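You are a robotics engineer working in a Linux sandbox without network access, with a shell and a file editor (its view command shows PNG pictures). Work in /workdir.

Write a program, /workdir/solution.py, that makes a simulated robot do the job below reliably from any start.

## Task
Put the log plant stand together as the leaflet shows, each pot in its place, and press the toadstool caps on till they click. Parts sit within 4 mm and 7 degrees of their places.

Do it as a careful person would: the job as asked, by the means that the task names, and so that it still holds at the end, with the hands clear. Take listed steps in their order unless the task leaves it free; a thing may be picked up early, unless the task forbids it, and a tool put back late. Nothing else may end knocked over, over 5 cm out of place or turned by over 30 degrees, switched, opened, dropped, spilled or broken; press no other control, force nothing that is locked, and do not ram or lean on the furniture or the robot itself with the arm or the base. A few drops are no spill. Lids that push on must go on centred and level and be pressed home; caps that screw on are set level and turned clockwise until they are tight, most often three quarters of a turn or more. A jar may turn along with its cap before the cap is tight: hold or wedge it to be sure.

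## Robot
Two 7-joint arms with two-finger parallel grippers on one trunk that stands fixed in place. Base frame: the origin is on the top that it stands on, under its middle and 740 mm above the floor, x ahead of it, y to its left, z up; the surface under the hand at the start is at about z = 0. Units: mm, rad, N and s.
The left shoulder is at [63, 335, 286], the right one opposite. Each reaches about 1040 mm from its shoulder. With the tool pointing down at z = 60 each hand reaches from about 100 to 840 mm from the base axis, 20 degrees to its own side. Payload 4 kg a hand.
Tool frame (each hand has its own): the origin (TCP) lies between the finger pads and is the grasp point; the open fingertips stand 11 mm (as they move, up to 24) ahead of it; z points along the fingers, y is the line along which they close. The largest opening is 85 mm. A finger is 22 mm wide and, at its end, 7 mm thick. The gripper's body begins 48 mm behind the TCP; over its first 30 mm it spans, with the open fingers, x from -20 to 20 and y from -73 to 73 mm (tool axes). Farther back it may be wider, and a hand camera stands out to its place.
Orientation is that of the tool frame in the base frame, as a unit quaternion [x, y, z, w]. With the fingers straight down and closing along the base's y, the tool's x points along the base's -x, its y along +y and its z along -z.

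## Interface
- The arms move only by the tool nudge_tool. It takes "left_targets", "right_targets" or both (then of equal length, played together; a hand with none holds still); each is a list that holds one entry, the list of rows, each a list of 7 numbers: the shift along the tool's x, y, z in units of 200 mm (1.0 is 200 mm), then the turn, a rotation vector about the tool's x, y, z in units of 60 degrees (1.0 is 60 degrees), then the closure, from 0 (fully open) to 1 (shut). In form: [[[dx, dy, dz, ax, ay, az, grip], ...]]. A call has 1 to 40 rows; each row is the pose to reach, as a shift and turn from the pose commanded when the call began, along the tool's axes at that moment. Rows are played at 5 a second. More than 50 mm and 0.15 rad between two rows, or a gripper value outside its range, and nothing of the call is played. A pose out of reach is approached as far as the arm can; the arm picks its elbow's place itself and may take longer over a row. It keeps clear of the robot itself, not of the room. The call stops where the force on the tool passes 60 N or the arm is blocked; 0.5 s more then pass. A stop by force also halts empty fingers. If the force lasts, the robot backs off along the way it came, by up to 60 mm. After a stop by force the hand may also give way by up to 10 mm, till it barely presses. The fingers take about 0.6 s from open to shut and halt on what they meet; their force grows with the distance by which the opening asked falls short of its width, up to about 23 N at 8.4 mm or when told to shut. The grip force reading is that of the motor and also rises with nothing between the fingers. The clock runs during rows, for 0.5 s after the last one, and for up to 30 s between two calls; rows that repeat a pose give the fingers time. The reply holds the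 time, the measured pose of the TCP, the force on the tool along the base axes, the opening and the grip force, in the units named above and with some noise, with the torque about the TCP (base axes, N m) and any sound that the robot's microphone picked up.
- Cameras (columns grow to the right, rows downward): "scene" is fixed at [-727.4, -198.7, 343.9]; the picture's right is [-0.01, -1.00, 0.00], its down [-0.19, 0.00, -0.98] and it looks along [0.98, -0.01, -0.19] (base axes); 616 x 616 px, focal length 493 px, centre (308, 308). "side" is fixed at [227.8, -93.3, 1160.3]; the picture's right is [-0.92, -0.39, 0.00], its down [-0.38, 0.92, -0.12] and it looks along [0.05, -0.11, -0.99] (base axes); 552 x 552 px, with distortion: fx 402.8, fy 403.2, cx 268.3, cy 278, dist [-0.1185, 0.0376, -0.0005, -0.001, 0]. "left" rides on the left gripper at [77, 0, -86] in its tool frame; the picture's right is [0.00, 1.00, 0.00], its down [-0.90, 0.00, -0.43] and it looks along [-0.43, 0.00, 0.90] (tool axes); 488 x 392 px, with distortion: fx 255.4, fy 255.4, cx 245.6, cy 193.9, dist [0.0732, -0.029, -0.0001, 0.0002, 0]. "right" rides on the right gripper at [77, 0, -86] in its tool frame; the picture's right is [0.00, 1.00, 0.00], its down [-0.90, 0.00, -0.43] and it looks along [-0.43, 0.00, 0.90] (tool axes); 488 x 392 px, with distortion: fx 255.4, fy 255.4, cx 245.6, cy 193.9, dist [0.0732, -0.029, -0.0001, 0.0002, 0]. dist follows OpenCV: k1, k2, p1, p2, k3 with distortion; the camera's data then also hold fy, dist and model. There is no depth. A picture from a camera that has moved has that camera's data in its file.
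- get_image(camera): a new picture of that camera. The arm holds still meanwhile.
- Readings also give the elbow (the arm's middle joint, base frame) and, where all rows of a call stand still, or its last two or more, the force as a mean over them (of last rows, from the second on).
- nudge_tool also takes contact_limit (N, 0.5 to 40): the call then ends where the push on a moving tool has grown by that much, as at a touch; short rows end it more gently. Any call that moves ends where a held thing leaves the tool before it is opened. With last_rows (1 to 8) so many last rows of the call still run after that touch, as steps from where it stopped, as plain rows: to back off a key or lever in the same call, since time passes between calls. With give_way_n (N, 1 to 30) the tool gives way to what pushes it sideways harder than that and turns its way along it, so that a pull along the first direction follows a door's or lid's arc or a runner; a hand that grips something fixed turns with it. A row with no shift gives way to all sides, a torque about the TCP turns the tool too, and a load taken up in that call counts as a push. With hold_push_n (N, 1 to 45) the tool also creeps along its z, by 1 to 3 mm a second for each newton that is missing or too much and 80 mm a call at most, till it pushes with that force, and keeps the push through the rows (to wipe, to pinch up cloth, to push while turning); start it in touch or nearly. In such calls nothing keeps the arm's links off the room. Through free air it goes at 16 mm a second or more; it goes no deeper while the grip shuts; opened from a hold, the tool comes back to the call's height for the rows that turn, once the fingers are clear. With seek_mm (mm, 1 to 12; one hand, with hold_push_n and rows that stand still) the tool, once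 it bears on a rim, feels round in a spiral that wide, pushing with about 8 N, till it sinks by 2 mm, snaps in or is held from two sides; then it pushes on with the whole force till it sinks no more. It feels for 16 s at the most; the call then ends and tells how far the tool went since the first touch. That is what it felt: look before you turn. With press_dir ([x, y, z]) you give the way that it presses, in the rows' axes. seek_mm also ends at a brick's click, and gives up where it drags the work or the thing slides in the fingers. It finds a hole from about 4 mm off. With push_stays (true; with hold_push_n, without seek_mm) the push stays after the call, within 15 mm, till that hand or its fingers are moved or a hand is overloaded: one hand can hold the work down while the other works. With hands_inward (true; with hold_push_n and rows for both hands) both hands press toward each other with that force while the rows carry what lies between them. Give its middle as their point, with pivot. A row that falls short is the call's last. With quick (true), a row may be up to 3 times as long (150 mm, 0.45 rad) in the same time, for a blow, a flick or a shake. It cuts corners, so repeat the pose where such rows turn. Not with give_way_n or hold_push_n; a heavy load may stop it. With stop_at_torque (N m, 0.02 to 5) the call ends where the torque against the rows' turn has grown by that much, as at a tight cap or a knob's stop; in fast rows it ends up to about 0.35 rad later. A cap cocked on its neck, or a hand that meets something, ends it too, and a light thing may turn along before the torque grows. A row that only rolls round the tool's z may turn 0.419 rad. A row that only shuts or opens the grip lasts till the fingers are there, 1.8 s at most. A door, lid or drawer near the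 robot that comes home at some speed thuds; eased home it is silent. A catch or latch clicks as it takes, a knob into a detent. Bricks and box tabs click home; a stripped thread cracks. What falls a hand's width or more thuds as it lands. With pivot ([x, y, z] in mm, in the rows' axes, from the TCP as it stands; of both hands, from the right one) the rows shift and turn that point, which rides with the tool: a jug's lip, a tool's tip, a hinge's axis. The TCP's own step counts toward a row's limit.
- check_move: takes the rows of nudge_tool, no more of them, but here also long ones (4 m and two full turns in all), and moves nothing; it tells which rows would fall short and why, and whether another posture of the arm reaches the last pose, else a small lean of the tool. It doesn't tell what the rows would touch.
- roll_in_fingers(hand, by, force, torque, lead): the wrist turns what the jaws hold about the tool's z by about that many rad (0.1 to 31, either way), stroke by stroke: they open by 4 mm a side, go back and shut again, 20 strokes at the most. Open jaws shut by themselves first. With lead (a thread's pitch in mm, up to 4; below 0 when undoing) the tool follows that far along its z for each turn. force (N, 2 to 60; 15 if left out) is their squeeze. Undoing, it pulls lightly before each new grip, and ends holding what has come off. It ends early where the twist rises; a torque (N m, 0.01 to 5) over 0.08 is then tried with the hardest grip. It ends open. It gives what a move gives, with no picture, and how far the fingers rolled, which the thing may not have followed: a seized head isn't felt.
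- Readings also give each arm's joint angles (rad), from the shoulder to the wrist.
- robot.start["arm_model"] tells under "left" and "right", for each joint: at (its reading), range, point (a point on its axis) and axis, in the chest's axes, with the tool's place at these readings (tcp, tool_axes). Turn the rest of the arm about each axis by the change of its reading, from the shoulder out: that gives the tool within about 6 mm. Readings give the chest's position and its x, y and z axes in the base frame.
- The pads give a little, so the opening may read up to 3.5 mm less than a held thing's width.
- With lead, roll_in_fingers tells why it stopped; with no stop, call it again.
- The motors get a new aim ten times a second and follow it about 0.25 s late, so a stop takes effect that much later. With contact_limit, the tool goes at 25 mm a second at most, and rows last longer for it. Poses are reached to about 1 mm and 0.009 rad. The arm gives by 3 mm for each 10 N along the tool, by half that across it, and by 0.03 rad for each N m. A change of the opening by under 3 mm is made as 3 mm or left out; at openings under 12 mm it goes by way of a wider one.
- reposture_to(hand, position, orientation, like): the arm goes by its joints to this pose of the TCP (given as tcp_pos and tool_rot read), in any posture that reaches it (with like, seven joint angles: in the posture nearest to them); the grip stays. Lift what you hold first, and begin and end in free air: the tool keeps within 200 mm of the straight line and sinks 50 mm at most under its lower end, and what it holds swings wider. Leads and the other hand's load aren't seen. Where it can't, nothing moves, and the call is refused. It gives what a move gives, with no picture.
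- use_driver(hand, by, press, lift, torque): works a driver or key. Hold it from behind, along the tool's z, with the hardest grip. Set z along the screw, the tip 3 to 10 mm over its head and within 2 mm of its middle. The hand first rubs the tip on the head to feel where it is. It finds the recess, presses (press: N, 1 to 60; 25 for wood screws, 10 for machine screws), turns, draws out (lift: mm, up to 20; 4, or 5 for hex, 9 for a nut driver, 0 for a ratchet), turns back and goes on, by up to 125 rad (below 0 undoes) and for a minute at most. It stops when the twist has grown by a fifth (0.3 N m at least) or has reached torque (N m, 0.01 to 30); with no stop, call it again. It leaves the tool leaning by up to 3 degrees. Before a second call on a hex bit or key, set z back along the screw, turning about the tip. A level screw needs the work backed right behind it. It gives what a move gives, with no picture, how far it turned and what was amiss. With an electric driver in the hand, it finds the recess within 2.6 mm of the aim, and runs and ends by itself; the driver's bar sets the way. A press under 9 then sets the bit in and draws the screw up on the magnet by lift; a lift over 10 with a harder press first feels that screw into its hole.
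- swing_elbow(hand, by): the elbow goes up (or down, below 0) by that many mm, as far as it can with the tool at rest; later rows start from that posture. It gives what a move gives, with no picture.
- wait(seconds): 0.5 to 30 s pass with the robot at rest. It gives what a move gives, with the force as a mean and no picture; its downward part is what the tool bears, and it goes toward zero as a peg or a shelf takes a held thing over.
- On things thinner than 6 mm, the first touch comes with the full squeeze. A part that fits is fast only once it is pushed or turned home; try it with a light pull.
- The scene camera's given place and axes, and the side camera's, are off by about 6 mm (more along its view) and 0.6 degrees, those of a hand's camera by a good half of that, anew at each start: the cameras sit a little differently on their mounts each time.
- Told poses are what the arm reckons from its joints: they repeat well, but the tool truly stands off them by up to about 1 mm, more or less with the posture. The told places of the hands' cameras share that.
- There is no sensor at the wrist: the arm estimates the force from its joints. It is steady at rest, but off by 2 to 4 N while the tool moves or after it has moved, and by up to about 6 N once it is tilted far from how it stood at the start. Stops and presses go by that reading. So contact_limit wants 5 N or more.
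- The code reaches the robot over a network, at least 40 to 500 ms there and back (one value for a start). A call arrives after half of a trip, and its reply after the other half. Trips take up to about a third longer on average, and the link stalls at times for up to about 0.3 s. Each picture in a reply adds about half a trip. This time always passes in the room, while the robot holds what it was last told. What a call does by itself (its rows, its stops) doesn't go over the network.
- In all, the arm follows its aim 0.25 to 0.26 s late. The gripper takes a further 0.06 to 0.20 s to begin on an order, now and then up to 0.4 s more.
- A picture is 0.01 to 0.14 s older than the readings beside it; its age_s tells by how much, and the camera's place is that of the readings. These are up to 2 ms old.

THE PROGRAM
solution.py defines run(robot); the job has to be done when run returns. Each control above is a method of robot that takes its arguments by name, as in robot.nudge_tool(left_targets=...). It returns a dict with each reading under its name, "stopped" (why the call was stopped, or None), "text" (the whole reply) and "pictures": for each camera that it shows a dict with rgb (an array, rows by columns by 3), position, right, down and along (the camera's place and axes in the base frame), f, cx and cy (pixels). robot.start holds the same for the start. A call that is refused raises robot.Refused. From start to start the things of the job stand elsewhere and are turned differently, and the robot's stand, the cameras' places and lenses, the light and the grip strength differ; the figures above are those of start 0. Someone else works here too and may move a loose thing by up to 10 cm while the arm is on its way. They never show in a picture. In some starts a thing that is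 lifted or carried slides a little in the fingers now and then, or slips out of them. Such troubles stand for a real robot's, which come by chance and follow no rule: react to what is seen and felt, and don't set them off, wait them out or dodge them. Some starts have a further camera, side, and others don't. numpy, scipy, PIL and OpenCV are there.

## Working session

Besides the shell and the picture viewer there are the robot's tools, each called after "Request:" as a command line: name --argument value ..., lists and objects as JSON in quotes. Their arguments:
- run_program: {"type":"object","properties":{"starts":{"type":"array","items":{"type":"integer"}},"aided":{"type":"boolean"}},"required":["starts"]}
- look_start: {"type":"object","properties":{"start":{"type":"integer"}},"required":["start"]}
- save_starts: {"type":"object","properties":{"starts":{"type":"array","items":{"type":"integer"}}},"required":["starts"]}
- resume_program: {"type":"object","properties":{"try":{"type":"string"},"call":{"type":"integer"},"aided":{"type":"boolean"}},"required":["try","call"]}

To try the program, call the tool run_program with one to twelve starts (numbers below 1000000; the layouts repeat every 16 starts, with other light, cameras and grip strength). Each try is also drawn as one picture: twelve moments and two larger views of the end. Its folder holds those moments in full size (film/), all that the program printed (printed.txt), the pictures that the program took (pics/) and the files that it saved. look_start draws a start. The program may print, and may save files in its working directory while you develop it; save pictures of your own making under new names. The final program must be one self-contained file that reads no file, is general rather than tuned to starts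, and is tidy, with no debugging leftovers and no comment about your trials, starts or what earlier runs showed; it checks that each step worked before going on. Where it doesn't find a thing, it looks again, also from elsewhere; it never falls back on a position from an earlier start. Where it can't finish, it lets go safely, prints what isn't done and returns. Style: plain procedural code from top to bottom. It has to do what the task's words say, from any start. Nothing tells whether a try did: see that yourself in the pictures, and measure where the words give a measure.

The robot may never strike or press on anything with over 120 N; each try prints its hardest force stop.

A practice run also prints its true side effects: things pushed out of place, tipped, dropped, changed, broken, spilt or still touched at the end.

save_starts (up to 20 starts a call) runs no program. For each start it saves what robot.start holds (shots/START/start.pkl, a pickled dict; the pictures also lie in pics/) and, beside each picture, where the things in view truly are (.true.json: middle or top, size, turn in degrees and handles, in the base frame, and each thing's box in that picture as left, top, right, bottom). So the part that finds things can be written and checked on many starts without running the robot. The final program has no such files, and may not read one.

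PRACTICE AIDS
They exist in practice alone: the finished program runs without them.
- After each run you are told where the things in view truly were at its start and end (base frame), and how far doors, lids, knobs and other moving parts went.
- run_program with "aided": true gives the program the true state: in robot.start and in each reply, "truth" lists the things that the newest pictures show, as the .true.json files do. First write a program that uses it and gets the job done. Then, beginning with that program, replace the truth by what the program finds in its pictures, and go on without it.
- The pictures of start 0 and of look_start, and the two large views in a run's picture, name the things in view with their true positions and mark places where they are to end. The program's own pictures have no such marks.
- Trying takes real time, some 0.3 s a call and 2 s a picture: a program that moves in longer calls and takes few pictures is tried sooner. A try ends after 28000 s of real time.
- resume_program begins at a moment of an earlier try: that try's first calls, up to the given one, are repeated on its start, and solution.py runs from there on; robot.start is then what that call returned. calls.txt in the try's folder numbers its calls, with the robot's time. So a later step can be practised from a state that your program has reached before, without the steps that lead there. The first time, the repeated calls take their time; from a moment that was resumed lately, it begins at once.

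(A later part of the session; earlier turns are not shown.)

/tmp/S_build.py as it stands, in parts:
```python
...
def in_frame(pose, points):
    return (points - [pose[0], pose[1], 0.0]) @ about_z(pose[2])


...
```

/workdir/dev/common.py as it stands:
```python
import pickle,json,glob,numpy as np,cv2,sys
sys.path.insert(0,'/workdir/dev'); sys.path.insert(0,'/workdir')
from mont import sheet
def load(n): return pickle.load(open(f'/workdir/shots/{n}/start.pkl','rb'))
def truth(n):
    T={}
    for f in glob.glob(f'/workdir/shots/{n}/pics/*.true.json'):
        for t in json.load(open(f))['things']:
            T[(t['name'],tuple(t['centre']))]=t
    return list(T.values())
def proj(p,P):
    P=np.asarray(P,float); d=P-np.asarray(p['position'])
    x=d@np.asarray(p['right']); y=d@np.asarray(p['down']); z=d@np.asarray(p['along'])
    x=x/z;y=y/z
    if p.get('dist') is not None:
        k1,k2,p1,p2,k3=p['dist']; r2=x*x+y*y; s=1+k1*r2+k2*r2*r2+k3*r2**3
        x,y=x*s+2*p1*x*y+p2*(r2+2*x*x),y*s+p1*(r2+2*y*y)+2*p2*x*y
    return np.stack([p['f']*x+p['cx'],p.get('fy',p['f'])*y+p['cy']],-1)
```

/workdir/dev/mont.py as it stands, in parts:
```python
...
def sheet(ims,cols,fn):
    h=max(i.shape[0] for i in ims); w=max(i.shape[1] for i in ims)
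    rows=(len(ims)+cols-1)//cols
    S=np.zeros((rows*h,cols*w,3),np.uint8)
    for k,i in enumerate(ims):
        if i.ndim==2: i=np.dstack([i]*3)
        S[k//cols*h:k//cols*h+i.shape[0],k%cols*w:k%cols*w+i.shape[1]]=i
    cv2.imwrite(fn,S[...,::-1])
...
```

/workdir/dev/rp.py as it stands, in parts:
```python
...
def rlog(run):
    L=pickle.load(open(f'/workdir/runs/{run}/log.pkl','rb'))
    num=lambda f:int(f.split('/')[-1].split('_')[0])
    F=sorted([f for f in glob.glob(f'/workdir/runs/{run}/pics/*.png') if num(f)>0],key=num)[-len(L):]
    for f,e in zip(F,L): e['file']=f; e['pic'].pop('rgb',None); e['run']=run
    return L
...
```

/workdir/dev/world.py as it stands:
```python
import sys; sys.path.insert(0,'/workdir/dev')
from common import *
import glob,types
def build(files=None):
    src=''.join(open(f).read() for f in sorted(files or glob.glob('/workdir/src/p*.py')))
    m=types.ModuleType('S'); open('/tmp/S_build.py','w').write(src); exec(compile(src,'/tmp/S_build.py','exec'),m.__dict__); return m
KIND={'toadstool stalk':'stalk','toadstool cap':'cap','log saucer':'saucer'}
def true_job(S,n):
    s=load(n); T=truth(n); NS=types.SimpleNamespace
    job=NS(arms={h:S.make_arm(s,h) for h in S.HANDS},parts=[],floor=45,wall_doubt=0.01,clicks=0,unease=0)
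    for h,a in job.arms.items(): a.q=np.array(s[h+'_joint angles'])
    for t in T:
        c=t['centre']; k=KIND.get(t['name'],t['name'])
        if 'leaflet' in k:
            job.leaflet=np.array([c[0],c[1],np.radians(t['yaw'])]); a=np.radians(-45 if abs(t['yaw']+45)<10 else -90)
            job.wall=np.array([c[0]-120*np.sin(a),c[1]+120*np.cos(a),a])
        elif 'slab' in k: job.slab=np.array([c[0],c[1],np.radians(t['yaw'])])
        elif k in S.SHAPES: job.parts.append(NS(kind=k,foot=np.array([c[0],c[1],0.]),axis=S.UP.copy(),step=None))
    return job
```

```bash
cd /workdir; cat src/p3a_view.py src/p3b_model.py src/p3c_room.py; cat dev/rp.py dev/v2.py dev/sum.py
```

```text
# ---------------------------------------------------------------- pictures

def make_view(picture):
    view = SimpleNamespace(
        rgb=picture["rgb"], told_eye=np.array(picture["position"], float),
        told_axes=np.column_stack([picture["right"], picture["down"], picture["along"]]),
        focal=np.array([picture["f"], picture.get("fy") or picture["f"]]), centre=np.array([picture["cx"], picture["cy"]]),
        dist=np.zeros(5) if picture.get("dist") is None else np.array(picture["dist"]))
    return remount(view, np.zeros(6))


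def look(job, camera):
    view = make_view(listen(job, job.robot.get_image(camera=camera))["pictures"][camera])
    view.hand = camera if camera in HANDS else None
    if view.hand:
        arm = job.arms[camera]
        view.told_eye = arm.position + arm.rot @ CAMERA_AT
        develop(remount(view, arm.mount), arm.white)
    mask_robot(job, view)
    return view


def remount(view, mount):
    """Corrects the camera's told place by a shift and a turn along its own axes."""
    view.eye = view.told_eye + view.told_axes @ mount[:3]
    view.axes = view.told_axes @ Rotation.from_rotvec(mount[3:]).as_matrix()
    return view


def project(view, points):
    """The pixels that show these points; points behind the camera land outside the picture."""
    seen = (points - view.eye) @ view.axes
    depth = np.maximum(seen[..., 2], np.hypot(seen[..., 0], seen[..., 1]) / 1.5 + 1e-6)
    x, y = seen[..., 0] / depth, seen[..., 1] / depth
    k1, k2, p1, p2, k3 = view.dist
    r2 = x * x + y * y
    gain = 1 + r2 * (k1 + r2 * (k2 + r2 * k3))
    return np.stack([x * gain + 2 * p1 * x * y + p2 * (r2 + 2 * x * x),
                     y * gain + 2 * p2 * x * y + p1 * (r2 + 2 * y * y)], -1) * view.focal + view.centre


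def pick(image, pixels):
    """The image's values between its pixels; zero outside of it."""
    flat = pixels.reshape(-1, 2).astype(np.float32)
    padded = np.vstack([flat, np.zeros((-len(flat) % 256 or 256, 2), np.float32)]).reshape(-1, 256, 2)
    values = cv2.remap(image, padded, None, cv2.INTER_LINEAR)
    return values.reshape(-1, *image.shape[2:])[:len(flat)].reshape(pixels.shape[:-1] + image.shape[2:])


def blurred(image, width):
    return cv2.GaussianBlur(np.float32(image), (0, 0), width)


def table_colour(views):
    """The colour that the table top has in this camera: the commonest light, nearly grey one."""
    rgb = np.vstack([blurred(view.rgb, 1.5)[::4, ::4].reshape(-1, 3) for view in views])
    chroma = chroma_of(rgb) / (rgb.mean(1, keepdims=True) + 8)
    light = (rgb.mean(1) > 0.6 * np.percentile(rgb.mean(1), 90)) & (np.abs(chroma - [0.05, 0.1]).max(1) < 0.17)
    middle = np.median(chroma[light], 0)
    return np.median(rgb[light & (np.abs(chroma - middle).max(1) < 0.06)], 0)


def chroma_of(rgb):
    return np.stack([rgb[..., 0] - rgb[..., 1], (rgb[..., 0] + rgb[..., 1]) / 2 - rgb[..., 2]], -1)


def develop(view, white):
    """Adds maps to a view: how well each pixel fits each colour, its edges, and its woody warmth."""
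    rgb = blurred(view.rgb, 0.8) / np.float32(white)
    light, chroma = rgb.mean(-1) + 0.06, chroma_of(rgb)
    red, yellow = np.moveaxis(chroma / light[..., None], -1, 0)
    level = np.log(light)
    bleaching = 0.085 * np.clip(level, -0.7, 0.5)
    view.colours = np.empty((len(COLOURS), *light.shape), np.uint8)
    for i, (name, (hue, least, most, darkest, brightest)) in enumerate(COLOURS.items()):
        c, s = np.float32(np.cos(np.radians(hue))), np.float32(np.sin(np.radians(hue)))
        along, across = red * c + yellow * s + (most < 0.2) * bleaching, yellow * c - red * s
        nearest = np.clip(along, least, most)
        spread = 0.012 + 0.005 / light + (0.25 if name in ("leaf", "moss", "soil") else 0.08) * np.abs(nearest)
        off = (np.hypot(along - nearest, across) / spread) ** 2 + ((level - np.clip(level, darkest, brightest)) / 0.4) ** 2
        view.colours[i] = (120 if name == "white" else 200) * np.exp(-off / 2) + 0.5
    layers = np.dstack([light, 2.5 * chroma])
    local = blurred(light, 3)[..., None] * 8
    gx, gy = cv2.Sobel(layers, -1, 1, 0) / local, cv2.Sobel(layers, -1, 0, 1) / local
    tensor = np.dstack([(gx * gx).sum(-1), (gx * gy).sum(-1), (gy * gy).sum(-1)])
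    view.edges = tensor / (blurred(np.sqrt(tensor[..., 0] + tensor[..., 2]), 4)[..., None] + 0.03) ** 2
    view.warmth = rgb[..., 0] - rgb[..., 2]
    return view


def vote(fits):
    """Values of a colour map as votes for that colour, from -1 to 1."""
    return np.float32(fits) / 100 - 1


def blot(view, mask, points):
    """Clears the mask where the body that these points span shows."""
    if ((points - view.eye) @ view.axes[:, 2]).max() > 5:
        cv2.fillConvexPoly(mask, cv2.convexHull(np.int32(np.round(project(view, points)))), 0)


def blot_balls(view, mask, centres, radii):
    for centre, radius in zip(centres, radii):
        span = np.linalg.norm(centre - view.eye)
        sight = (centre - view.eye) / span
        if span > radius + 5 and sight @ view.axes[:, 2] > 0.62 - radius / span:
            blot(view, mask, centre + circle(sight, radius * span / np.sqrt(span ** 2 - radius ** 2), 12))


def hull_of(part, margin=0.0):
    shape = SHAPES[part.kind]
    rim = part.foot + circle(part.axis, shape["radius"] + margin, 14)
    return np.vstack([rim, rim + shape["height"] * part.axis])


def mask_robot(job, view):
    """Notes which pixels are free of the arms, of what they hold and of the mast."""
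    view.free = np.ones(view.rgb.shape[:2], np.float32)
    for arm in job.arms.values():
        balls = hand_balls(arm.gap, arm.held)
        centres, radii = link_balls(forward(arm, arm.q)[2])
        blot_balls(view, view.free, centres[0], radii - 4)
        blot_balls(view, view.free, arm.shoulder * [1, 1, 0] + np.arange(30, 290, 40)[:, None] * UP, [50] * 7)
        blot_balls(view, view.free, arm.position + balls[:, :3] @ arm.rot.T, balls[:, 3] + 3)
    blot(view, view.free, np.vstack([50 * ring(14), 50 * ring(14) + 72 * UP]))
    blot(view, view.free, np.array([(x, y, z) for x in (-120, 72) for y in (-28, 28) for z in (72, 95.0)]))
    rise = np.arange(0, 760, 20)[:, None]
    blot_balls(view, view.free, [-5, 0, 95] + rise * [-0.25, 0, 1], [22] * len(rise))


def mask_of(job, view, behind=None):
    """The pixels that are free of the robot, the leaflet and the known parts; or only of those in front of a part."""
    mask = view.free.copy()
    face = [(x, y, z) for x in np.linspace(-218, 218, 9) for y, z in ((-106, 0), (-28, 136), (52, 272), (100, 0))]
    if behind is None:
        blot(view, mask, on_table(job.leaflet, np.array(face)[:, :2], np.array(face)[:, 2]))
    for part in job.parts:
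        if behind is None or np.linalg.norm(middle_of(part) - view.eye) < np.linalg.norm(middle_of(behind) - view.eye) - 1:
            blot(view, mask, hull_of(part, 1.0))
    return mask


# ---------------------------------------------------------------- how the parts look

def make_model(profile):
    """Points on a part's faces and rims, its profile's slopes, and a mask of its inside by radius and height."""
    corners = np.array([(0, 0)] + [corner[:2] for corner in profile], float)
    runs = np.diff(corners, axis=0)
    normals = unit(runs[:, ::-1] * [1, -1])
    faces, rims, slopes = [], [], []
    for i, (_, _, colour) in enumerate(profile):
        length = np.linalg.norm(runs[i])
        count = int(np.ceil(length / 2.5))
        crisp = colour not in ("soil", "leaf")
        for r, z in corners[i] + runs[i] * (np.arange(count)[:, None] + 0.5) / count:
            out = ring(max(3, int(r * 1.8)), len(faces))
            area = 2 * np.pi * r * length / count / len(out)
            patches = [(*(r * o + z * UP), *(normals[i, 0] * o + normals[i, 1] * UP), area, list(COLOURS).index(colour)) for o in out]
            faces += patches * (6 if colour == "hole" and r < 0.7 * runs[i, 0] else 1)
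            slopes += [(r, z, *normals[i])] * crisp
        r, z = corners[i + 1]
        if r > 0 and crisp:
            sharp = normals[i] @ normals[i + 1] < 0.8 or colour != profile[i + 1][2]
            rims += [(*(r * o + z * UP), *np.cross(UP, o), *(normals[i, 0] * o + normals[i, 1] * UP),
                      *(normals[i + 1, 0] * o + normals[i + 1, 1] * UP), sharp) for o in ring(int(r * 2.5))]
    solid = cv2.fillPoly(np.zeros((500, 130), np.uint8), [np.int32(corners * 4)], 1)
    solid = cv2.erode(solid, np.ones((5, 5), np.uint8)) * (np.arange(500) > 2)[:, None]
    faces = np.random.default_rng(0).permutation(np.array(faces))
    return SimpleNamespace(faces=faces, rims=np.array(rims), slopes=np.array(slopes), solid=np.float32(solid))


def ring(count, phase=0.0):
    angles = phase + np.arange(count) * 2 * np.pi / count
    return np.column_stack([np.cos(angles), np.sin(angles), 0 * angles])


def frames_of(axes):
    """Rotations whose third columns are these axes."""
    first = unit(np.cross(axes, np.where(np.abs(axes[..., 2:]) > 0.7, [0.0, 1.0, 0.0], UP)))
    return np.stack([first, np.cross(axes, first), axes], -1)


def in_sight(model, points, eye):
    """Which of these points of a part the part itself doesn't hide from the eye; all in the part's frame."""
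    way = points[:, None] + unit(eye - points)[:, None] * np.geomspace(1.5, 60, 14)[:, None]
    return pick(model.solid, 4 * np.stack([np.hypot(way[..., 0], way[..., 1]), way[..., 2]], -1)).max(1) < 0.5


def outlines(model, eye):
    """Points on the edges that a part shows to the eye, and the way that each edge runs; in the part's frame."""
    r, z, out, up = model.slopes.T
    cosine = (out * r - up * (eye[2] - z)) / (out * np.hypot(*eye[:2]) + 1e-9)
    below, above = (np.sum(model.rims[:, k:k + 3] * (eye - model.rims[:, :3]), 1) > 0 for k in (6, 9))
    edges = [model.rims[(below != above) | (below & (model.rims[:, 12] > 0)), :6]]
    for sign in (1, -1):
        angle = np.arctan2(eye[1], eye[0]) + sign * np.arccos(np.clip(cosine, -1, 1))
        points = np.column_stack([r * np.cos(angle), r * np.sin(angle), z])
        normals = np.column_stack([out * np.cos(angle), out * np.sin(angle), up])
        edges.append(np.hstack([points, unit(np.cross(normals, eye - points))])[np.abs(cosine) < 1])
    edges = np.vstack(edges)
    edges = edges[in_sight(model, edges[:, :3], eye)]
    return edges[:, :3], edges[:, 3:]


def middle_of(part):
    return part.foot + part.axis * SHAPES[part.kind]["height"] / 2


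def looks_of(job, part, view, mask):
    """The edges and patches of colour that the view should show of the part, and the share of it in sight."""
    model, frame = job.models[part.kind], frames_of(part.axis)
    eye = (view.eye - part.foot) @ frame
    points, runs = outlines(model, eye)
    points, runs = part.foot + points @ frame.T, runs @ frame.T
    pixels = project(view, points)
    clear = pick(mask, pixels) > 0.9
    runs = unit(project(view, points + runs) - pixels)[clear]
    faces = model.faces[:500]
    areas = faces[:, 6] * np.sum(faces[:, 3:6] * unit(eye - faces[:, :3]), 1)
    shown = np.flatnonzero(areas > 0)[:200]
    shown = shown[in_sight(model, faces[shown, :3], eye)]
    patches = part.foot + faces[shown, :3] @ frame.T
    weights = areas[shown] / areas[shown].sum() * (pick(mask, project(view, patches)) > 0.9)
    return SimpleNamespace(view=view, points=np.vstack([points[clear], patches]), runs=runs, weights=weights,
                           colours=faces[shown, 7].astype(int), share=weights.sum(), edge_count=len(points))


def agreement(looks, middle, moves):
    """How well the picture's edges and colours agree with these looks, after each small shift and turn."""
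    view, count = looks.view, len(looks.runs)
    points = looks.points + moves[:, None, :3] + np.cross(moves[:, None, 3:], looks.points - middle)
    pixels = project(view, points)
    xx, xy, yy = np.moveaxis(pick(view.edges, pixels[:, :count]), -1, 0)
    x, y = looks.runs.T
    along = np.maximum(xx * x * x + 2 * xy * x * y + yy * y * y, 0)
    edges = (np.sqrt(np.maximum(xx + yy - along, 0)) - np.sqrt(along)).sum(1) / looks.edge_count
    colours = sum(vote(pick(view.colours[c], pixels[:, count:][:, looks.colours == c])) @ looks.weights[looks.colours == c]
                  for c in np.unique(looks.colours))
    return edges, colours


def fit_part(job, part, views, masks, freedom, rounds=6):
    """The pose near the part's own that best fits the views; freedom's rows are its likely shifts and turns."""
    part = make_part(part.kind, part.foot, part.axis)
    freedom = np.array(freedom, float)
    moved = np.zeros(len(freedom))
    for reach in list(np.geomspace(1.2, 0.15 / np.abs(freedom[:, :3]).max(), rounds)) + [0]:
        looks = [looks_of(job, part, view, mask) for view, mask in zip(views, masks)]
        looks = [one for one in looks if one.share > 0.25]
        part.seen = sum(one.share for one in looks)
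        part.edges = part.colours = 0.0
        if not looks:
            break
        tries = job.random.normal(0, reach, (50 * len(freedom) + 20 if reach else 1, len(freedom)))
        tries[0] = 0
        middle = middle_of(part)
        edges, colours = np.sum([agreement(one, middle, tries @ freedom) for one in looks], 0) / part.seen
        best = np.argmax(edges + colours - 0.02 * np.sum((moved + tries) ** 2, 1))
        moved += tries[best]
        shift, turn = np.split(tries[best] @ freedom, 2)
        part.axis = Rotation.from_rotvec(turn).apply(part.axis)
        part.foot = middle + shift - part.axis * SHAPES[part.kind]["height"] / 2
        part.edges, part.colours = edges[best], colours[best]
    part.merit = part.edges + part.colours
    return part


def on_the_flat(spread):
    return spread * np.eye(6)[:2]


# ---------------------------------------------------------------- finding the leaflet, the wall and the slab

def search_flat(job, score, middle, spread, count, size):
    """The pose (x, y, yaw) that scores best, and its score: many are tried, and the best are varied ever less."""
    poses = np.array(middle) + np.array(spread) * job.random.uniform(-1, 1, (count, 3))
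    for step, keep in zip((20, 14, 9, 6, 4, 2, 0), (120, 60, 30, 15, 8, 4, 1)):
        scores = np.concatenate([score(some.T[..., None]) for some in np.array_split(poses, len(poses) // 500 + 1)])
        best = poses[np.argsort(-scores)[:keep]]
        poses = np.vstack([best, np.repeat(best, 20, 0) + job.random.normal(0, step, (20 * keep, 3)) * [1, 1, 1 / size]])
    return best[0], scores.max()


def darkness_of(view):
    return -np.log(blurred(view.rgb[..., 2], (0.008 if view.hand else 0.012) * view.focal[0]) + 15)


def search_leaflet(job, views, middle, spread, count):
    """The leaflet's pose within this range, or None if the views don't show it."""
    across, up = (a.ravel() for a in np.meshgrid(np.arange(-202, 205, 15), np.arange(8, 305, 15)))
    printed = np.max([dark * np.clip((1 - np.hypot((across - u) / a, (up - v) / b)) * min(a, b) / 12 + 0.5, 0, 1)
                      for u, v, a, b, dark in DRAWINGS], 0)
    maps = [np.dstack([darkness_of(view), view.free]) for view in views]

    def score(poses):
        points = np.float32(on_table(poses, np.column_stack([across, up / 2 - 100]), 0.866 * up))
        total = 0
        for view, image in zip(views, maps):
            dark, free = np.moveaxis(pick(image, project(view, points)), -1, 0)
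            free = free > 0.999
            shown = free.sum(1, keepdims=True) + 1e-6
            a, b = ((v - (v * free).sum(1, keepdims=True) / shown) * free for v in (dark, printed))
            likeness = (a * b).sum(1) / np.sqrt(((a * a).sum(1) + 1) * ((b * b).sum(1) + 1))
            total += likeness * np.abs(likeness) * shown[:, 0] / len(up)
        return total

    pose, best = search_flat(job, score, middle, spread, count, 170)
    return pose if best > 0.3 else None


def find_wall(job, views):
    """The line, behind the leaflet, where the light table top meets the dark wall."""
    along = np.arange(-800, 800, 10.0)
    guess = np.append(on_table(job.leaflet, (0, 120))[:2], job.leaflet[2])
    maps = [np.dstack([darkness_of(view), mask_of(job, view)]) for view in views]

    def score(poses):
        total = -np.abs(in_frame(guess, on_table(poses, (0, 0)))[:, 0]).sum(1) / 4 - 60 * np.abs(poses[2, :, 0] - guess[2])
        for view, image in zip(views, maps):
            front, back = (pick(image, project(view, on_table(poses, np.column_stack([along, 0 * along + y])))) for y in (-9, 9))
            free = np.minimum(front[..., 1], back[..., 1]) > 0.999
            total += (np.clip(back[..., 0] - front[..., 0], 0, 1.3) * free).sum(1) * (1 if view.hand else 0.5)
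        return total

    return search_flat(job, score, guess, (30, 30, 0.08), 600, 600)[0]


def slab_outline():
    """Points round the slab's pale face, and the outward way at each."""
    radius = CubicSpline(np.arange(0, 361, 10), SLAB_RADII + SLAB_RADII[:1], bc_type="periodic")
    points = radius(np.arange(144) * 2.5)[:, None] * ring(144)[:, :2]
    return points, unit(np.roll(points, -1, 0) - np.roll(points, 1, 0))[:, ::-1] * [1, -1]


def search_slab(job, views, middle, spread):
    """Roughly where the slab lies within this area; None if the views don't show it."""
    points, outward = slab_outline()
    spots = np.vstack([points[::6] - 7 * outward[::6], points[3::6] + 14 * outward[3::6], points[::18] / 2,
                       SLAB_LEAF + 4 * ring(4)[:, :2]])
    weights = np.repeat([[1, 0], [-0.6, 0], [1, 0], [0, 2]], [24, 24, 8, 4], 0)
    maps = [np.dstack([vote(view.colours[list(COLOURS).index(name)]) * mask_of(job, view) for name in ("tan", "moss")]) for view in views]

    def score(poses):
        placed = on_table(poses, spots, SLAB_TOP)
        return sum((pick(image, project(view, placed)) * weights).sum((1, 2)) for view, image in zip(views, maps))

    pose, best = search_flat(job, score, (*middle, 0), (spread, spread, np.pi), int(spread ** 2 / 25) + 2000, 40)
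    return pose if best > 22 else None


def slab_edges(view, mask, slab, reach):
    """The outline's points at which the wood's edge shows within reach, how far out, and how many are in sight."""
    points, outward = slab_outline()
    steps = np.arange(-reach - 2, reach + 2.1, 0.25)
    pixels = project(view, on_table(slab, points[:, None] + steps[:, None] * outward[:, None], SLAB_TOP))
    warmth, in_view = pick(view.warmth, pixels), pick(mask, pixels).min(1) > 0.99
    drop, steps = warmth[:, :-8] - warmth[:, 8:], steps[4:-4]
    steepest = steps[drop.argmax(1)]
    weights = np.maximum(drop - drop.max(1, keepdims=True) / 2, 0) * (np.abs(steps - steepest[:, None]) < 2.5)
    found = in_view & (np.abs(steepest) < reach + 1) & (drop.max(1) > 0.06)
    return points[found], outward[found], (weights @ steps)[found] / weights[found].sum(1), in_view.sum()


def fit_slab(job, views, slab, doubt, calibrate=False):
    """Fits the slab's outline to the views, from a pose that may be off by doubt.

    With calibrate, the cameras' mounts are fitted too, and a small error in the arm's pose at each view.
    Gives the pose, and for each view the number of points in sight and the share of them that fit."""
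    masks = [mask_of(job, view) for view in views]
    spreads = np.concatenate([[doubt, doubt, doubt / 100], np.repeat([3.5, 0.0075] * 2 + [0.5, 0.0015] * len(views), 3) * calibrate])
    state = np.zeros(len(spreads))
    nudges = np.diag([0.1, 0.1, 0.001] + [0.1] * 3 + [0.001] * 3)
    for reach in np.geomspace(max(2.5 * doubt, 3), 2, 20 if calibrate else 7):
        rows, misses, fits = [np.eye(len(state))], [-state], []
        change = state * spreads
        for i, (view, mask) in enumerate(zip(views, masks)):
            shared, own = 3 + 6 * HANDS.index(view.hand) + np.arange(6), 15 + 6 * i + np.arange(6)
            pose, mount = slab + change[:3], job.arms[view.hand].mount * (not calibrate) + change[shared] + change[own]
            points, outward, off, count = slab_edges(remount(view, mount), mask, pose, reach)
            at, across, along = (project(view, on_table(pose, points + way, SLAB_TOP)) for way in (0, outward, outward[:, ::-1] * [1, -1]))
            normal = unit(along - at)[:, ::-1] * [1, -1]
            miss = off * np.sum((across - at) * normal, 1)
            slopes = [np.sum((project(remount(view, mount + d[3:]), on_table(pose + d[:3], points, SLAB_TOP)) - at) * normal, 1) / d.sum()
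                      for d in nudges]
            row = np.zeros((len(points), len(state)))
            row[:, np.concatenate([[0, 1, 2], shared, own])] = np.column_stack(slopes + slopes[3:])
            weight = 1 / (0.8 * np.hypot(1, off / (0.25 * reach)))
            rows.append(row * spreads * weight[:, None])
            misses.append(miss * weight)
            fits.append((count, np.sum(np.abs(off) < 1) / max(count, 1), np.abs(state[own]).max()))
            remount(view, mount)
        state += np.linalg.lstsq(np.vstack(rows), np.concatenate(misses), rcond=None)[0]
    change = state * spreads
    counts, shares, strains = np.array(fits).T
    return SimpleNamespace(pose=slab + change[:3], mounts=change[3:15].reshape(2, 6), counts=counts, shares=shares, strains=strains)
"""replay of logs written by dev/spy.py"""
import sys; sys.path.insert(0,'/workdir/dev')
from world import *
import time
NS=types.SimpleNamespace
np.set_printoptions(linewidth=220,suppress=True,precision=2)
def rlog(run):
    L=pickle.load(open(f'/workdir/runs/{run}/log.pkl','rb'))
    num=lambda f:int(f.split('/')[-1].split('_')[0])
    F=sorted([f for f in glob.glob(f'/workdir/runs/{run}/pics/*.png') if num(f)>0],key=num)[-len(L):]
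    for f,e in zip(F,L): e['file']=f; e['pic'].pop('rgb',None); e['run']=run
    return L
def rgb_of(e): return np.ascontiguousarray(cv2.imread(e['file'])[...,::-1])
def new_job(S,run):
    n=int(run.split('start')[1].split('_')[0])%16
    job=true_job(S,n); job.random=np.random.default_rng(0)
    if not hasattr(S,'_models'): S._models={k:S.make_model(v['profile']) for k,v in S.SHAPES.items()}
    job.models=S._models; return job
def restore(S,job,e):
    st=pickle.loads(e['state']); job.parts,job.slab,job.leaflet,job.wall=st['parts'],st['slab'],st['leaflet'],st['wall']
    for h,a in job.arms.items(): a.__dict__.update(st['arms'][h])
    S.take_readings(job,e['read'])
def view_at(S,job,e,like=None):
    restore(S,job,e)
    if like is not None:
        st=pickle.loads(like['state'])
        for h,a in job.arms.items(): a.mount,a.white=st['arms'][h]['mount'],st['arms'][h]['white']
    job.robot=NS(get_image=lambda camera:dict(text='',pictures={camera:dict(e['pic'],rgb=rgb_of(e))}))
    return S.look(job,e['cam'])
def draw(S,job,im,v,p,col=(0,255,255),Z=1):
    fr=S.frames_of(p.axis); pts,_=S.outlines(job.models[p.kind],(v.eye-p.foot)@fr)
    for q in (S.project(v,pts@fr.T+p.foot)+0.5)*Z-0.5:
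        if np.abs(q).max()<3000: cv2.circle(im,tuple(np.int32(q*16)),8*Z,col,-1,cv2.LINE_AA,4)
from rp import *
L=rlog(sys.argv[1]); ims=[]
for i in eval(sys.argv[2]):
    im=rgb_of(L[i]); cv2.putText(im,f"{i} {L[i]['cam']} {L[i]['tag']}",(5,18),0,0.6,(255,255,0),2); ims.append(im)
sheet(ims,int(sys.argv[3]) if len(sys.argv)>3 else 3,'/workdir/view/v.png')
"""summary of runs: python dev/sum.py 011"""
import sys,glob,re,pickle,numpy as np
sys.path.insert(0,'/workdir/dev')
for d in sorted(glob.glob('/workdir/runs/%s_*'%sys.argv[1]),key=lambda d:int(re.findall(r'start(\d+)',d)[0])):
    T=open(d+'/printed.txt').read(); lines=[l for l in T.split('\n') if l]
    calls=open(d+'/calls.txt').read().strip().split('\n')
    print(d.split('/')[-1],calls[-1].split(' s ')[0],'seeks',T.count('seek_mm'),'snaps',T.count('heard: snap'),'set_down',T.count('>> set_down'),'|',*[l for l in lines if l.startswith(('REAL','Not done','The plant'))])
    pic=''
    for l in lines:
        if l.startswith('>>'): pic=l
        if l.startswith(('Setback','CRASH','REFUSED')) or ('STOP' in l and 'contact' not in l.split('STOP')[1] and 'sank' not in l): print('      ',pic[3:],'::',l.strip()[:200])
```

```bash
cd /workdir; python -c "
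import cv2,numpy as np
a=cv2.imread('runs/013_start29/film/10_526s.png'); print(a.shape)
b=cv2.imread('runs/013_start29/film/11_592s.png')
cv2.imwrite('view/a.png',np.hstack([a,b]))
"; grep -n "search_flat" runs/013_start29/printed.txt | head
```

```text
(400, 640, 3)
3:  search_flat [512.22  75.09  -0.76] 0.61 cpu 2.9
25:  search_flat [516.17  75.34  -0.78] 0.74 cpu 1.6
26:  search_flat [597.91 163.94  -0.78] 44.46 cpu 0.8
27:  search_flat [ 311.15 -129.61    2.36] 237.77 cpu 0.3
```

View /workdir/runs/013_start29/film.png

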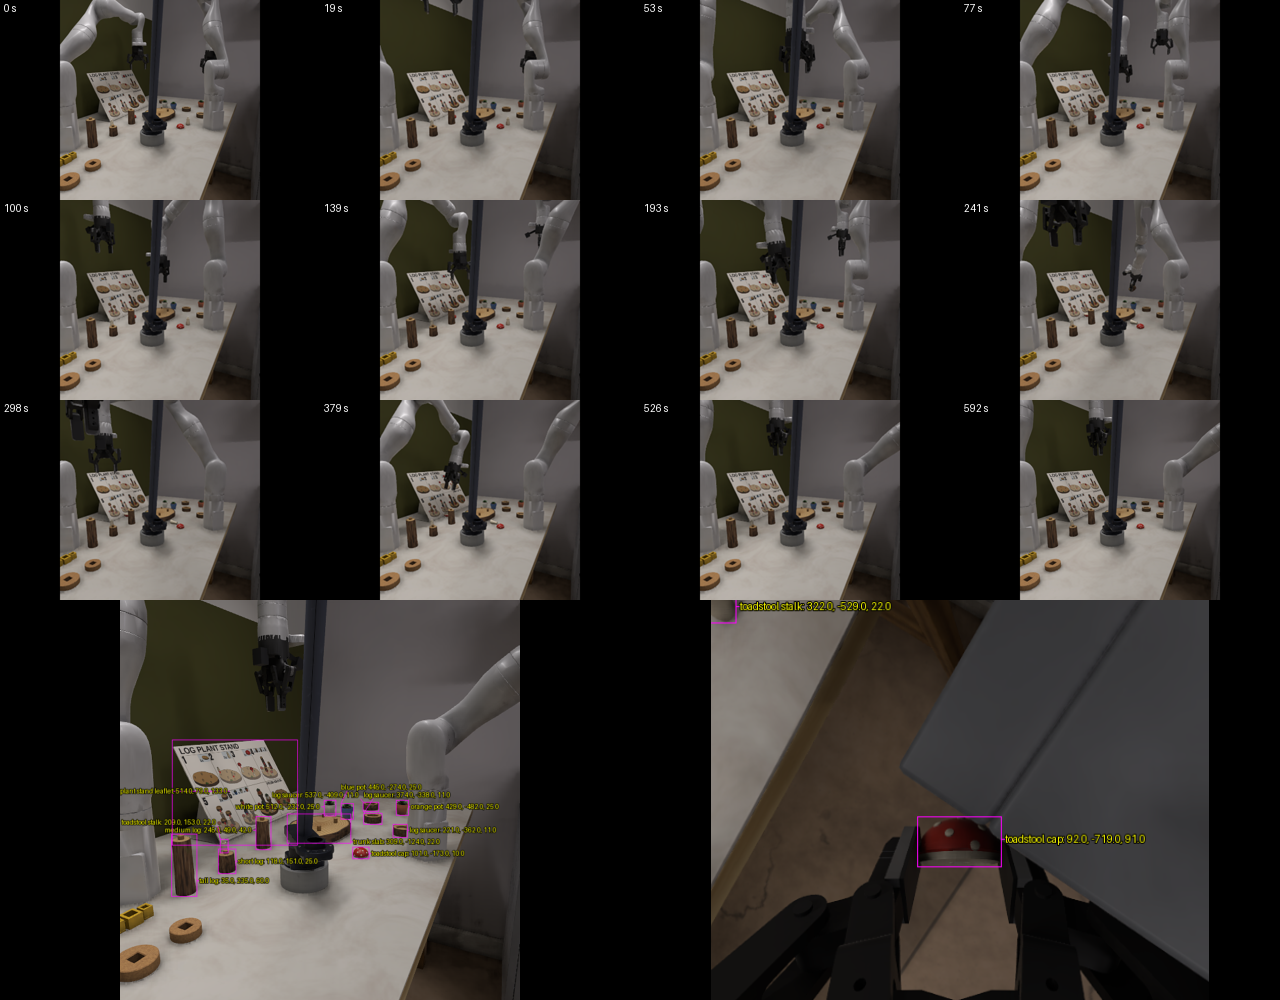

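```bash
cd /workdir/dev; python - <<'E'
from rp import *
L=rlog('013_start29')
for i,e in enumerate(L):
    p=np.array(e['pic']['position']); w=(p-[597.9,163.9,0])@np.array([[np.cos(-.78),-np.sin(-.78),0],[np.sin(-.78),np.cos(-.78),0],[0,0,1]])
    if w[1]<-650: print(i,e['cam'],e['tag'],w.round(),[ (t['name'],np.round(t['centre'])) for t in e['truth'] if not any(k in t['name'] for k in('log','pot','toad','slab','leaf'))])
E
python v2.py 013_start29 "[0,72,73,76]" 2
```

```text
0 scene find_leaflet [-897. -877.  327.] []
1 right find_leaflet [ 337. -670.  338.] []
60 left set_down [-178. -653.  212.] [('medium cork ring', array([-120.,  226.,    8.])), ('safety goggles', array([ 154., -974.,  197.]))]
66 left set_down [ 248. -661.  218.] [('safety goggles', array([ 154., -974.,  197.]))]
67 right fetch [-307. -835.  121.] [('medium cork ring', array([-120.,  226.,    8.]))]
68 right fetch [-306. -834.   62.] [('medium cork ring', array([-120.,  226.,    8.])), ('large cork ring', array([-180.,  286.,    8.]))]
69 right fetch [-307. -836.   31.] [('medium cork ring', array([-120.,  226.,    8.])), ('large cork ring', array([-180.,  286.,    8.]))]
70 right fetch [-307. -836.   32.] [('medium cork ring', array([-120.,  226.,    8.])), ('large cork ring', array([-180.,  286.,    8.]))]
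71 right set_down [-307. -836.  122.] [('medium cork ring', array([-120.,  226.,    8.]))]
72 right set_down [  311. -1002.   203.] [('safety goggles', array([ 154., -974.,  197.])), ('left resin cupboard door', array([ -13., -871., -270.]))]
73 right set_down [ 309. -996.  201.] [('safety goggles', array([ 154., -974.,  197.]))]
74 right set_down [ 304. -993.  202.] [('safety goggles', array([ 154., -974.,  197.]))]
75 right set_down [ 300. -991.  201.] [('safety goggles', array([ 154., -974.,  197.]))]
76 right set_down [ 298. -989.  200.] [('safety goggles', array([ 154., -974.,  197.]))]
77 right set_down [ 296. -988.  200.] [('safety goggles', array([ 154., -974.,  197.]))]
78 right set_down [ 293. -985.  201.] [('safety goggles', array([ 154., -974.,  197.]))]
79 right set_down [ 284. -983.  200.] [('safety goggles', array([ 154., -974.,  197.]))]
80 right set_down [  312. -1014.   225.] [('safety goggles', array([ 154., -974.,  197.]))]
81 right set_down [  306. -1013.   226.] [('safety goggles', array([ 154., -974.,  197.]))]
82 right set_down [  316. -1009.   220.] [('safety goggles', array([ 154., -974.,  197.]))]
83 right set_down [  313. -1007.   220.] [('safety goggles', array([ 154., -974.,  197.]))]
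84 right set_down [  312. -1006.   218.] [('safety goggles', array([ 154., -974.,  197.]))]
85 right set_down [  307. -1006.   220.] [('safety goggles', array([ 154., -974.,  197.]))]
```

View /workdir/view/v.png

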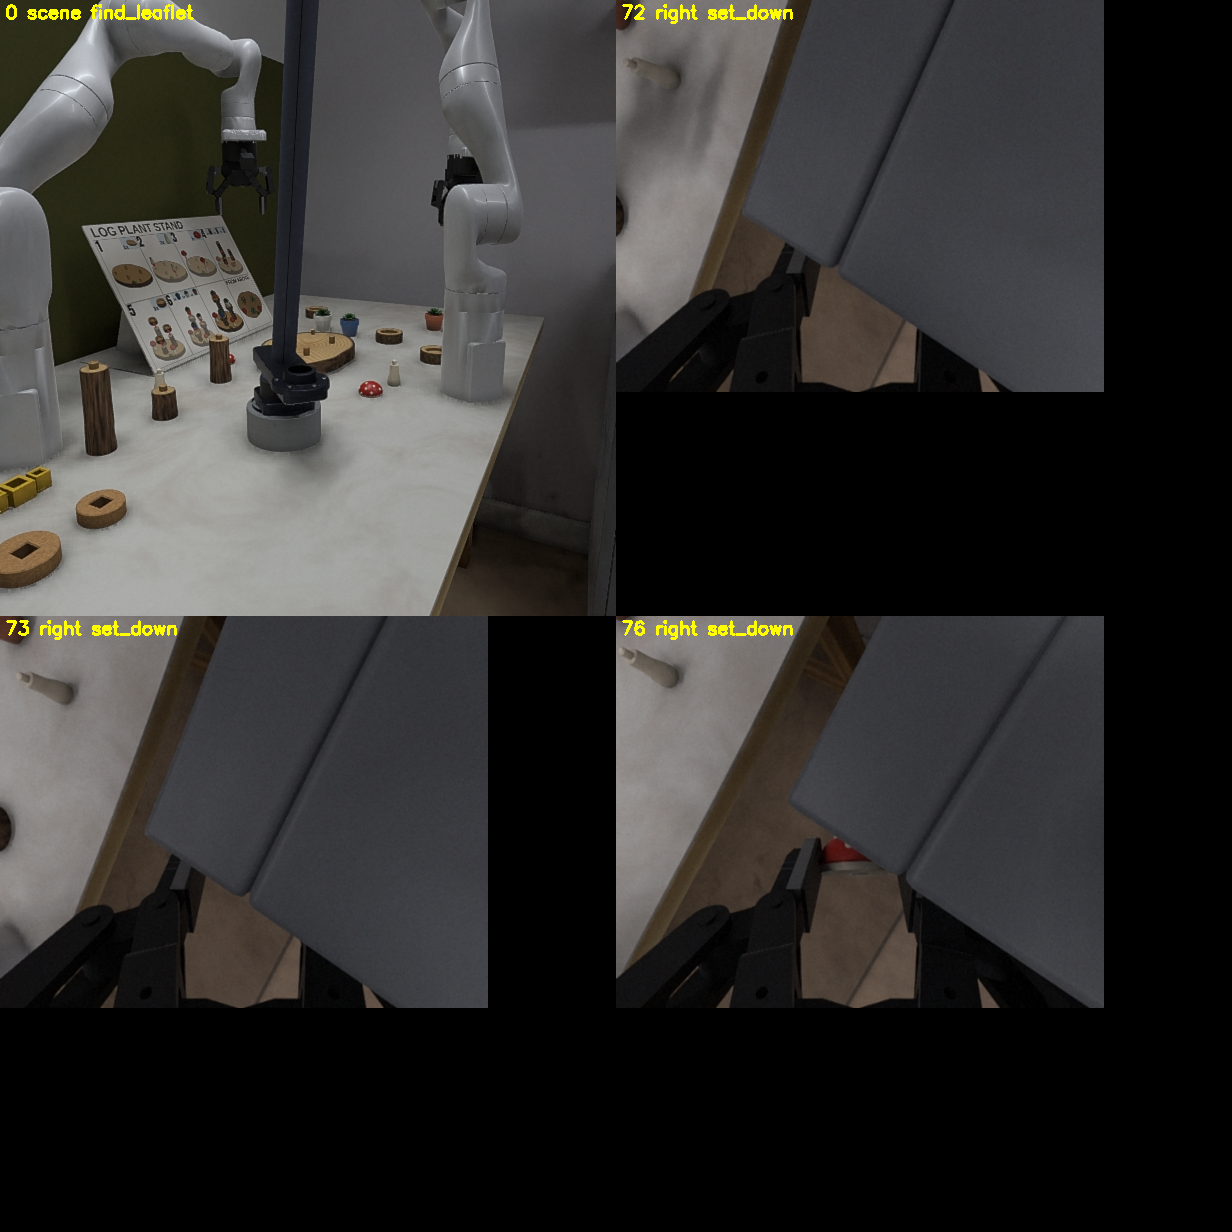

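```bash
cd /workdir/dev; cat world.py; python - <<'E'
from rp import *
S=build()
import collections
D=collections.defaultdict(list)
for run in sorted(glob.glob('/workdir/runs/01[1-3]_*')):
    L=pickle.load(open(run+'/log.pkl','rb'))
    st=pickle.loads(L[-1]['state']); wall=st['wall']
    if wall is None: continue
    seen={}
    for e in L:
        for t in e['truth'] or []:
            if not any(k in t['name'] for k in('log','pot','toad','slab')): seen[t['name']]=t
    n=int(run.split('start')[1])%16
    for k,t in seen.items():
        D[k].append((n,S.in_frame(wall,np.array(t['centre'],float)).round().tolist(),t.get('size')))
for k,v in D.items():
    v=sorted({a[0]:a for a in v}.values())
    print(k,v[0][2],[(a[0],[int(x) for x in a[1]]) for a in v])
E
```

```text
import sys; sys.path.insert(0,'/workdir/dev')
from common import *
import glob,types
def build(files=None):
    src=''.join(open(f).read() for f in sorted(files or glob.glob('/workdir/src/p*.py')))
    m=types.ModuleType('S'); open('/tmp/S_build.py','w').write(src); exec(compile(src,'/tmp/S_build.py','exec'),m.__dict__); return m
KIND={'toadstool stalk':'stalk','toadstool cap':'cap','log saucer':'saucer'}
def true_job(S,n):
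    s=load(n); T=truth(n); NS=types.SimpleNamespace
    job=NS(arms={h:S.make_arm(s,h) for h in S.HANDS},parts=[],floor=45,wall_doubt=0.01,clicks=0,unease=0)
    for h,a in job.arms.items(): a.q=np.array(s[h+'_joint angles'])
    for t in T:
        c=t['centre']; k=KIND.get(t['name'],t['name'])
        if 'leaflet' in k:
            job.leaflet=np.array([c[0],c[1],np.radians(t['yaw'])]); a=np.radians(-45 if abs(t['yaw']+45)<10 else -90)
            job.wall=np.array([c[0]-120*np.sin(a),c[1]+120*np.cos(a),a])
        elif 'slab' in k: job.slab=np.array([c[0],c[1],np.radians(t['yaw'])])
        elif k in S.SHAPES: job.parts.append(NS(kind=k,foot=np.array([c[0],c[1],0.]),axis=S.UP.copy(),step=None))
    return job
plant stand leaflet [420.0, 193.0, 265.0] [(0, [6, -122, 133]), (1, [-1, -118, 133]), (2, [4, -120, 133]), (3, [0, -107, 133]), (4, [1, -118, 133]), (5, [2, -120, 133]), (6, [2, -114, 133]), (7, [-5, -118, 133]), (8, [2, -125, 133]), (9, [2, -112, 133]), (10, [1, -125, 133]), (11, [0, -119, 133]), (12, [-1, -120, 133]), (13, [0, -119, 133]), (14, [-6, -123, 133]), (15, [0, -157, 133])]
two-way hub [70.0, 26.0, 20.0] [(0, [-597, -358, 10]), (1, [-601, -364, 10]), (2, [-508, -359, 10]), (3, [-577, -350, 10]), (4, [-563, -359, 10]), (5, [-537, -362, 10]), (6, [-556, -350, 10]), (7, [-556, -352, 10]), (8, [-554, -367, 10]), (9, [-552, -356, 10]), (10, [-548, -383, 10]), (11, [-555, -363, 10]), (12, [-533, -363, 10]), (13, [-574, -356, 10]), (14, [-564, -358, 10]), (15, [-561, -352, 10])]
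medium cork ring [48.0, 48.0, 16.0] [(0, [-578, -463, 8]), (1, [-581, -469, 8]), (2, [-488, -465, 8]), (3, [-557, -456, 8]), (4, [-541, -464, 8]), (5, [-517, -466, 8]), (6, [-538, -455, 8]), (7, [-537, -457, 8]), (8, [-534, -472, 8]), (9, [-533, -461, 8]), (10, [-525, -487, 8]), (11, [-535, -468, 8]), (12, [-511, -469, 8]), (13, [-554, -461, 8]), (14, [-543, -463, 8]), (15, [-542, -457, 8])]
large cork ring [58.0, 58.0, 16.0] [(0, [-663, -462, 8]), (2, [-573, -465, 8]), (3, [-642, -456, 8]), (4, [-626, -465, 8]), (5, [-602, -467, 8]), (6, [-623, -454, 8]), (7, [-622, -456, 8]), (8, [-619, -471, 8]), (9, [-617, -461, 8]), (11, [-620, -468, 8]), (12, [-599, -461, 8]), (13, [-639, -461, 8]), (14, [-628, -463, 8]), (15, [-627, -456, 8])]
small cork ring [38.0, 38.0, 16.0] [(3, [-725, -477, 8]), (4, [-711, -466, 8]), (6, [-707, -453, 8]), (7, [-706, -456, 8]), (8, [-704, -471, 8]), (9, [-702, -461, 8]), (11, [-705, -468, 8]), (14, [-712, -464, 8]), (15, [-711, -456, 8])]
armature board [170.0, 170.0, 45.0] [(6, [-862, -401, 23]), (9, [-858, -411, 23]), (11, [-860, -418, 23]), (15, [-867, -405, 23])]
safety goggles [164.0, 159.0, 76.0] [(1, [463, -1123, 197]), (2, [543, -1125, 197]), (4, [515, -1097, 197]), (7, [514, -1120, 197]), (8, [506, -1131, 197]), (13, [485, -1121, 197])]
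armature leaflet [420.0, 193.0, 265.0] [(0, [-900, -112, 133]), (2, [-818, -112, 133]), (9, [-858, -113, 133]), (15, [-866, -128, 133])]
four-way hub [104.0, 104.0, 20.0] [(2, [-633, -344, 10]), (6, [-681, -334, 10]), (7, [-671, -340, 10]), (9, [-657, -357, 10]), (14, [-689, -344, 10])]
left resin cupboard door None [(13, [294, -1165, -270])]
```

```bash
cd /workdir/dev; python - <<'E'
from rp import *
S=build()
ims=[]
for n in range(16):
    j=true_job(S,n); s=load(n)
    print(n,np.degrees(j.wall[2]).round(),'shoulders',[S.in_frame(j.wall,a.shoulder).round() for a in j.arms.values()],'tcp',[S.in_frame(j.wall,np.array(s[h+'_tcp_pos'])).round() for h in S.HANDS],'elb',[S.in_frame(j.wall,np.array(s[h+'_elbow'])).round() for h in S.HANDS],'scene',S.in_frame(j.wall,np.array(s['pictures']['scene']['position'])).round())
    if n in(1,2,3,6,9,15): ims.append(cv2.resize(s['pictures']['scene']['rgb'],(520,520)))
sheet(ims,3,'/workdir/view/v.png')
E
```

```text
0 -45.0 shoulders [array([-578., -264.,  286.]), array([-111., -730.,  286.])] tcp [array([  17., -175.,  287.]), array([ 301., -611.,  312.])] elb [array([-297., -196.,  592.]), array([  -5., -647.,  684.])] scene [ -761. -1194.   344.]
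1 -90.0 shoulders [array([-565., -685.,  286.]), array([  95., -685.,  286.])] tcp [array([-219., -202.,  326.]), array([ 211., -365.,  320.])] elb [array([-406., -452.,  598.]), array([  -5., -587.,  683.])] scene [-926. -464.  470.]
2 -45.0 shoulders [array([-438., -265.,  286.]), array([  29., -732.,  286.])] tcp [array([  31., -287.,  271.]), array([ 349., -572.,  294.])] elb [array([-269., -273.,  672.]), array([  59., -649.,  697.])] scene [-778. -682.  432.]
3 -45.0 shoulders [array([-501., -271.,  286.]), array([ -35., -737.,  286.])] tcp [array([ -59., -267.,  274.]), array([ 143., -473.,  351.])] elb [array([-354., -218.,  677.]), array([ 167., -786.,  652.])] scene [-918. -757.  434.]
4 -45.0 shoulders [array([-494., -256.,  286.]), array([ -27., -722.,  286.])] tcp [array([ -23., -281.,  253.]), array([ 396., -583.,  246.])] elb [array([-319., -266.,  668.]), array([ 103., -608.,  669.])] scene [-1744. -1461.   812.]
5 -45.0 shoulders [array([-465., -164.,  286.]), array([   1., -631.,  286.])] tcp [array([116., -62., 340.]), array([ 462., -594.,  280.])] elb [array([-190., -109.,  599.]), array([ 159., -600.,  675.])] scene [-1116.  -750.   479.]
6 -45.0 shoulders [array([-581., -168.,  286.]), array([-114., -635.,  286.])] tcp [array([ 22., -90., 318.]), array([ 290., -496.,  343.])] elb [array([-287., -123.,  584.]), array([ -21., -538.,  684.])] scene [-822. -986.  472.]
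7 -45.0 shoulders [array([-475., -264.,  286.]), array([  -8., -730.,  286.])] tcp [array([ 143., -203.,  299.]), array([ 259., -557.,  317.])] elb [array([-169., -228.,  573.]), array([ -35., -452.,  601.])] scene [-813. -831.  445.]
8 -45.0 shoulders [array([-531., -218.,  286.]), array([ -64., -685.,  286.])] tcp [array([  95., -170.,  289.]), array([ 257., -573.,  324.])] elb [array([-217., -189.,  564.]), array([ -35., -666.,  705.])] scene [-368. -357. 1086.]
9 -45.0 shoulders [array([-581., -168.,  286.]), array([-115., -635.,  286.])] tcp [array([ -10., -186.,  307.]), array([ 364., -580.,  305.])] elb [array([-324., -175.,  619.]), array([  54., -578.,  667.])] scene [-1398. -1051.   716.]
10 -90.0 shoulders [array([-620., -684.,  286.]), array([  40., -684.,  286.])] tcp [array([-267., -201.,  341.]), array([ 311., -290.,  275.])] elb [array([-464., -439.,  590.]), array([ 106., -515.,  666.])] scene [-689. -943.  486.]
11 -45.0 shoulders [array([-481., -268.,  286.]), array([ -14., -735.,  286.])] tcp [array([  89., -155.,  317.]), array([ 463., -626.,  302.])] elb [array([-224., -175.,  606.]), array([ 153., -643.,  661.])] scene [-663. -891.  421.]
12 -45.0 shoulders [array([-459., -265.,  286.]), array([   8., -732.,  286.])] tcp [array([  -4., -272.,  259.]), array([ 276., -553.,  313.])] elb [array([-300., -268.,  675.]), array([ -21., -450.,  598.])] scene [ -835. -1312.   599.]
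13 -45.0 shoulders [array([-498., -263.,  286.]), array([ -31., -730.,  286.])] tcp [array([ 118., -201.,  302.]), array([ 356., -550.,  340.])] elb [array([-192., -226.,  573.]), array([  47., -602.,  679.])] scene [-1574. -1056.   686.]
14 -45.0 shoulders [array([-484., -257.,  286.]), array([ -18., -723.,  286.])] tcp [array([ 128., -190.,  324.]), array([ 447., -666.,  306.])] elb [array([-179., -215.,  572.]), array([ 137., -663.,  672.])] scene [-929. -663.  378.]
15 -45.0 shoulders [array([-535., -174.,  286.]), array([ -69., -641.,  286.])] tcp [array([  95., -132.,  295.]), array([ 324., -532.,  353.])] elb [array([-214., -153.,  558.]), array([  15., -585.,  694.])] scene [-815. -279.  523.]
```

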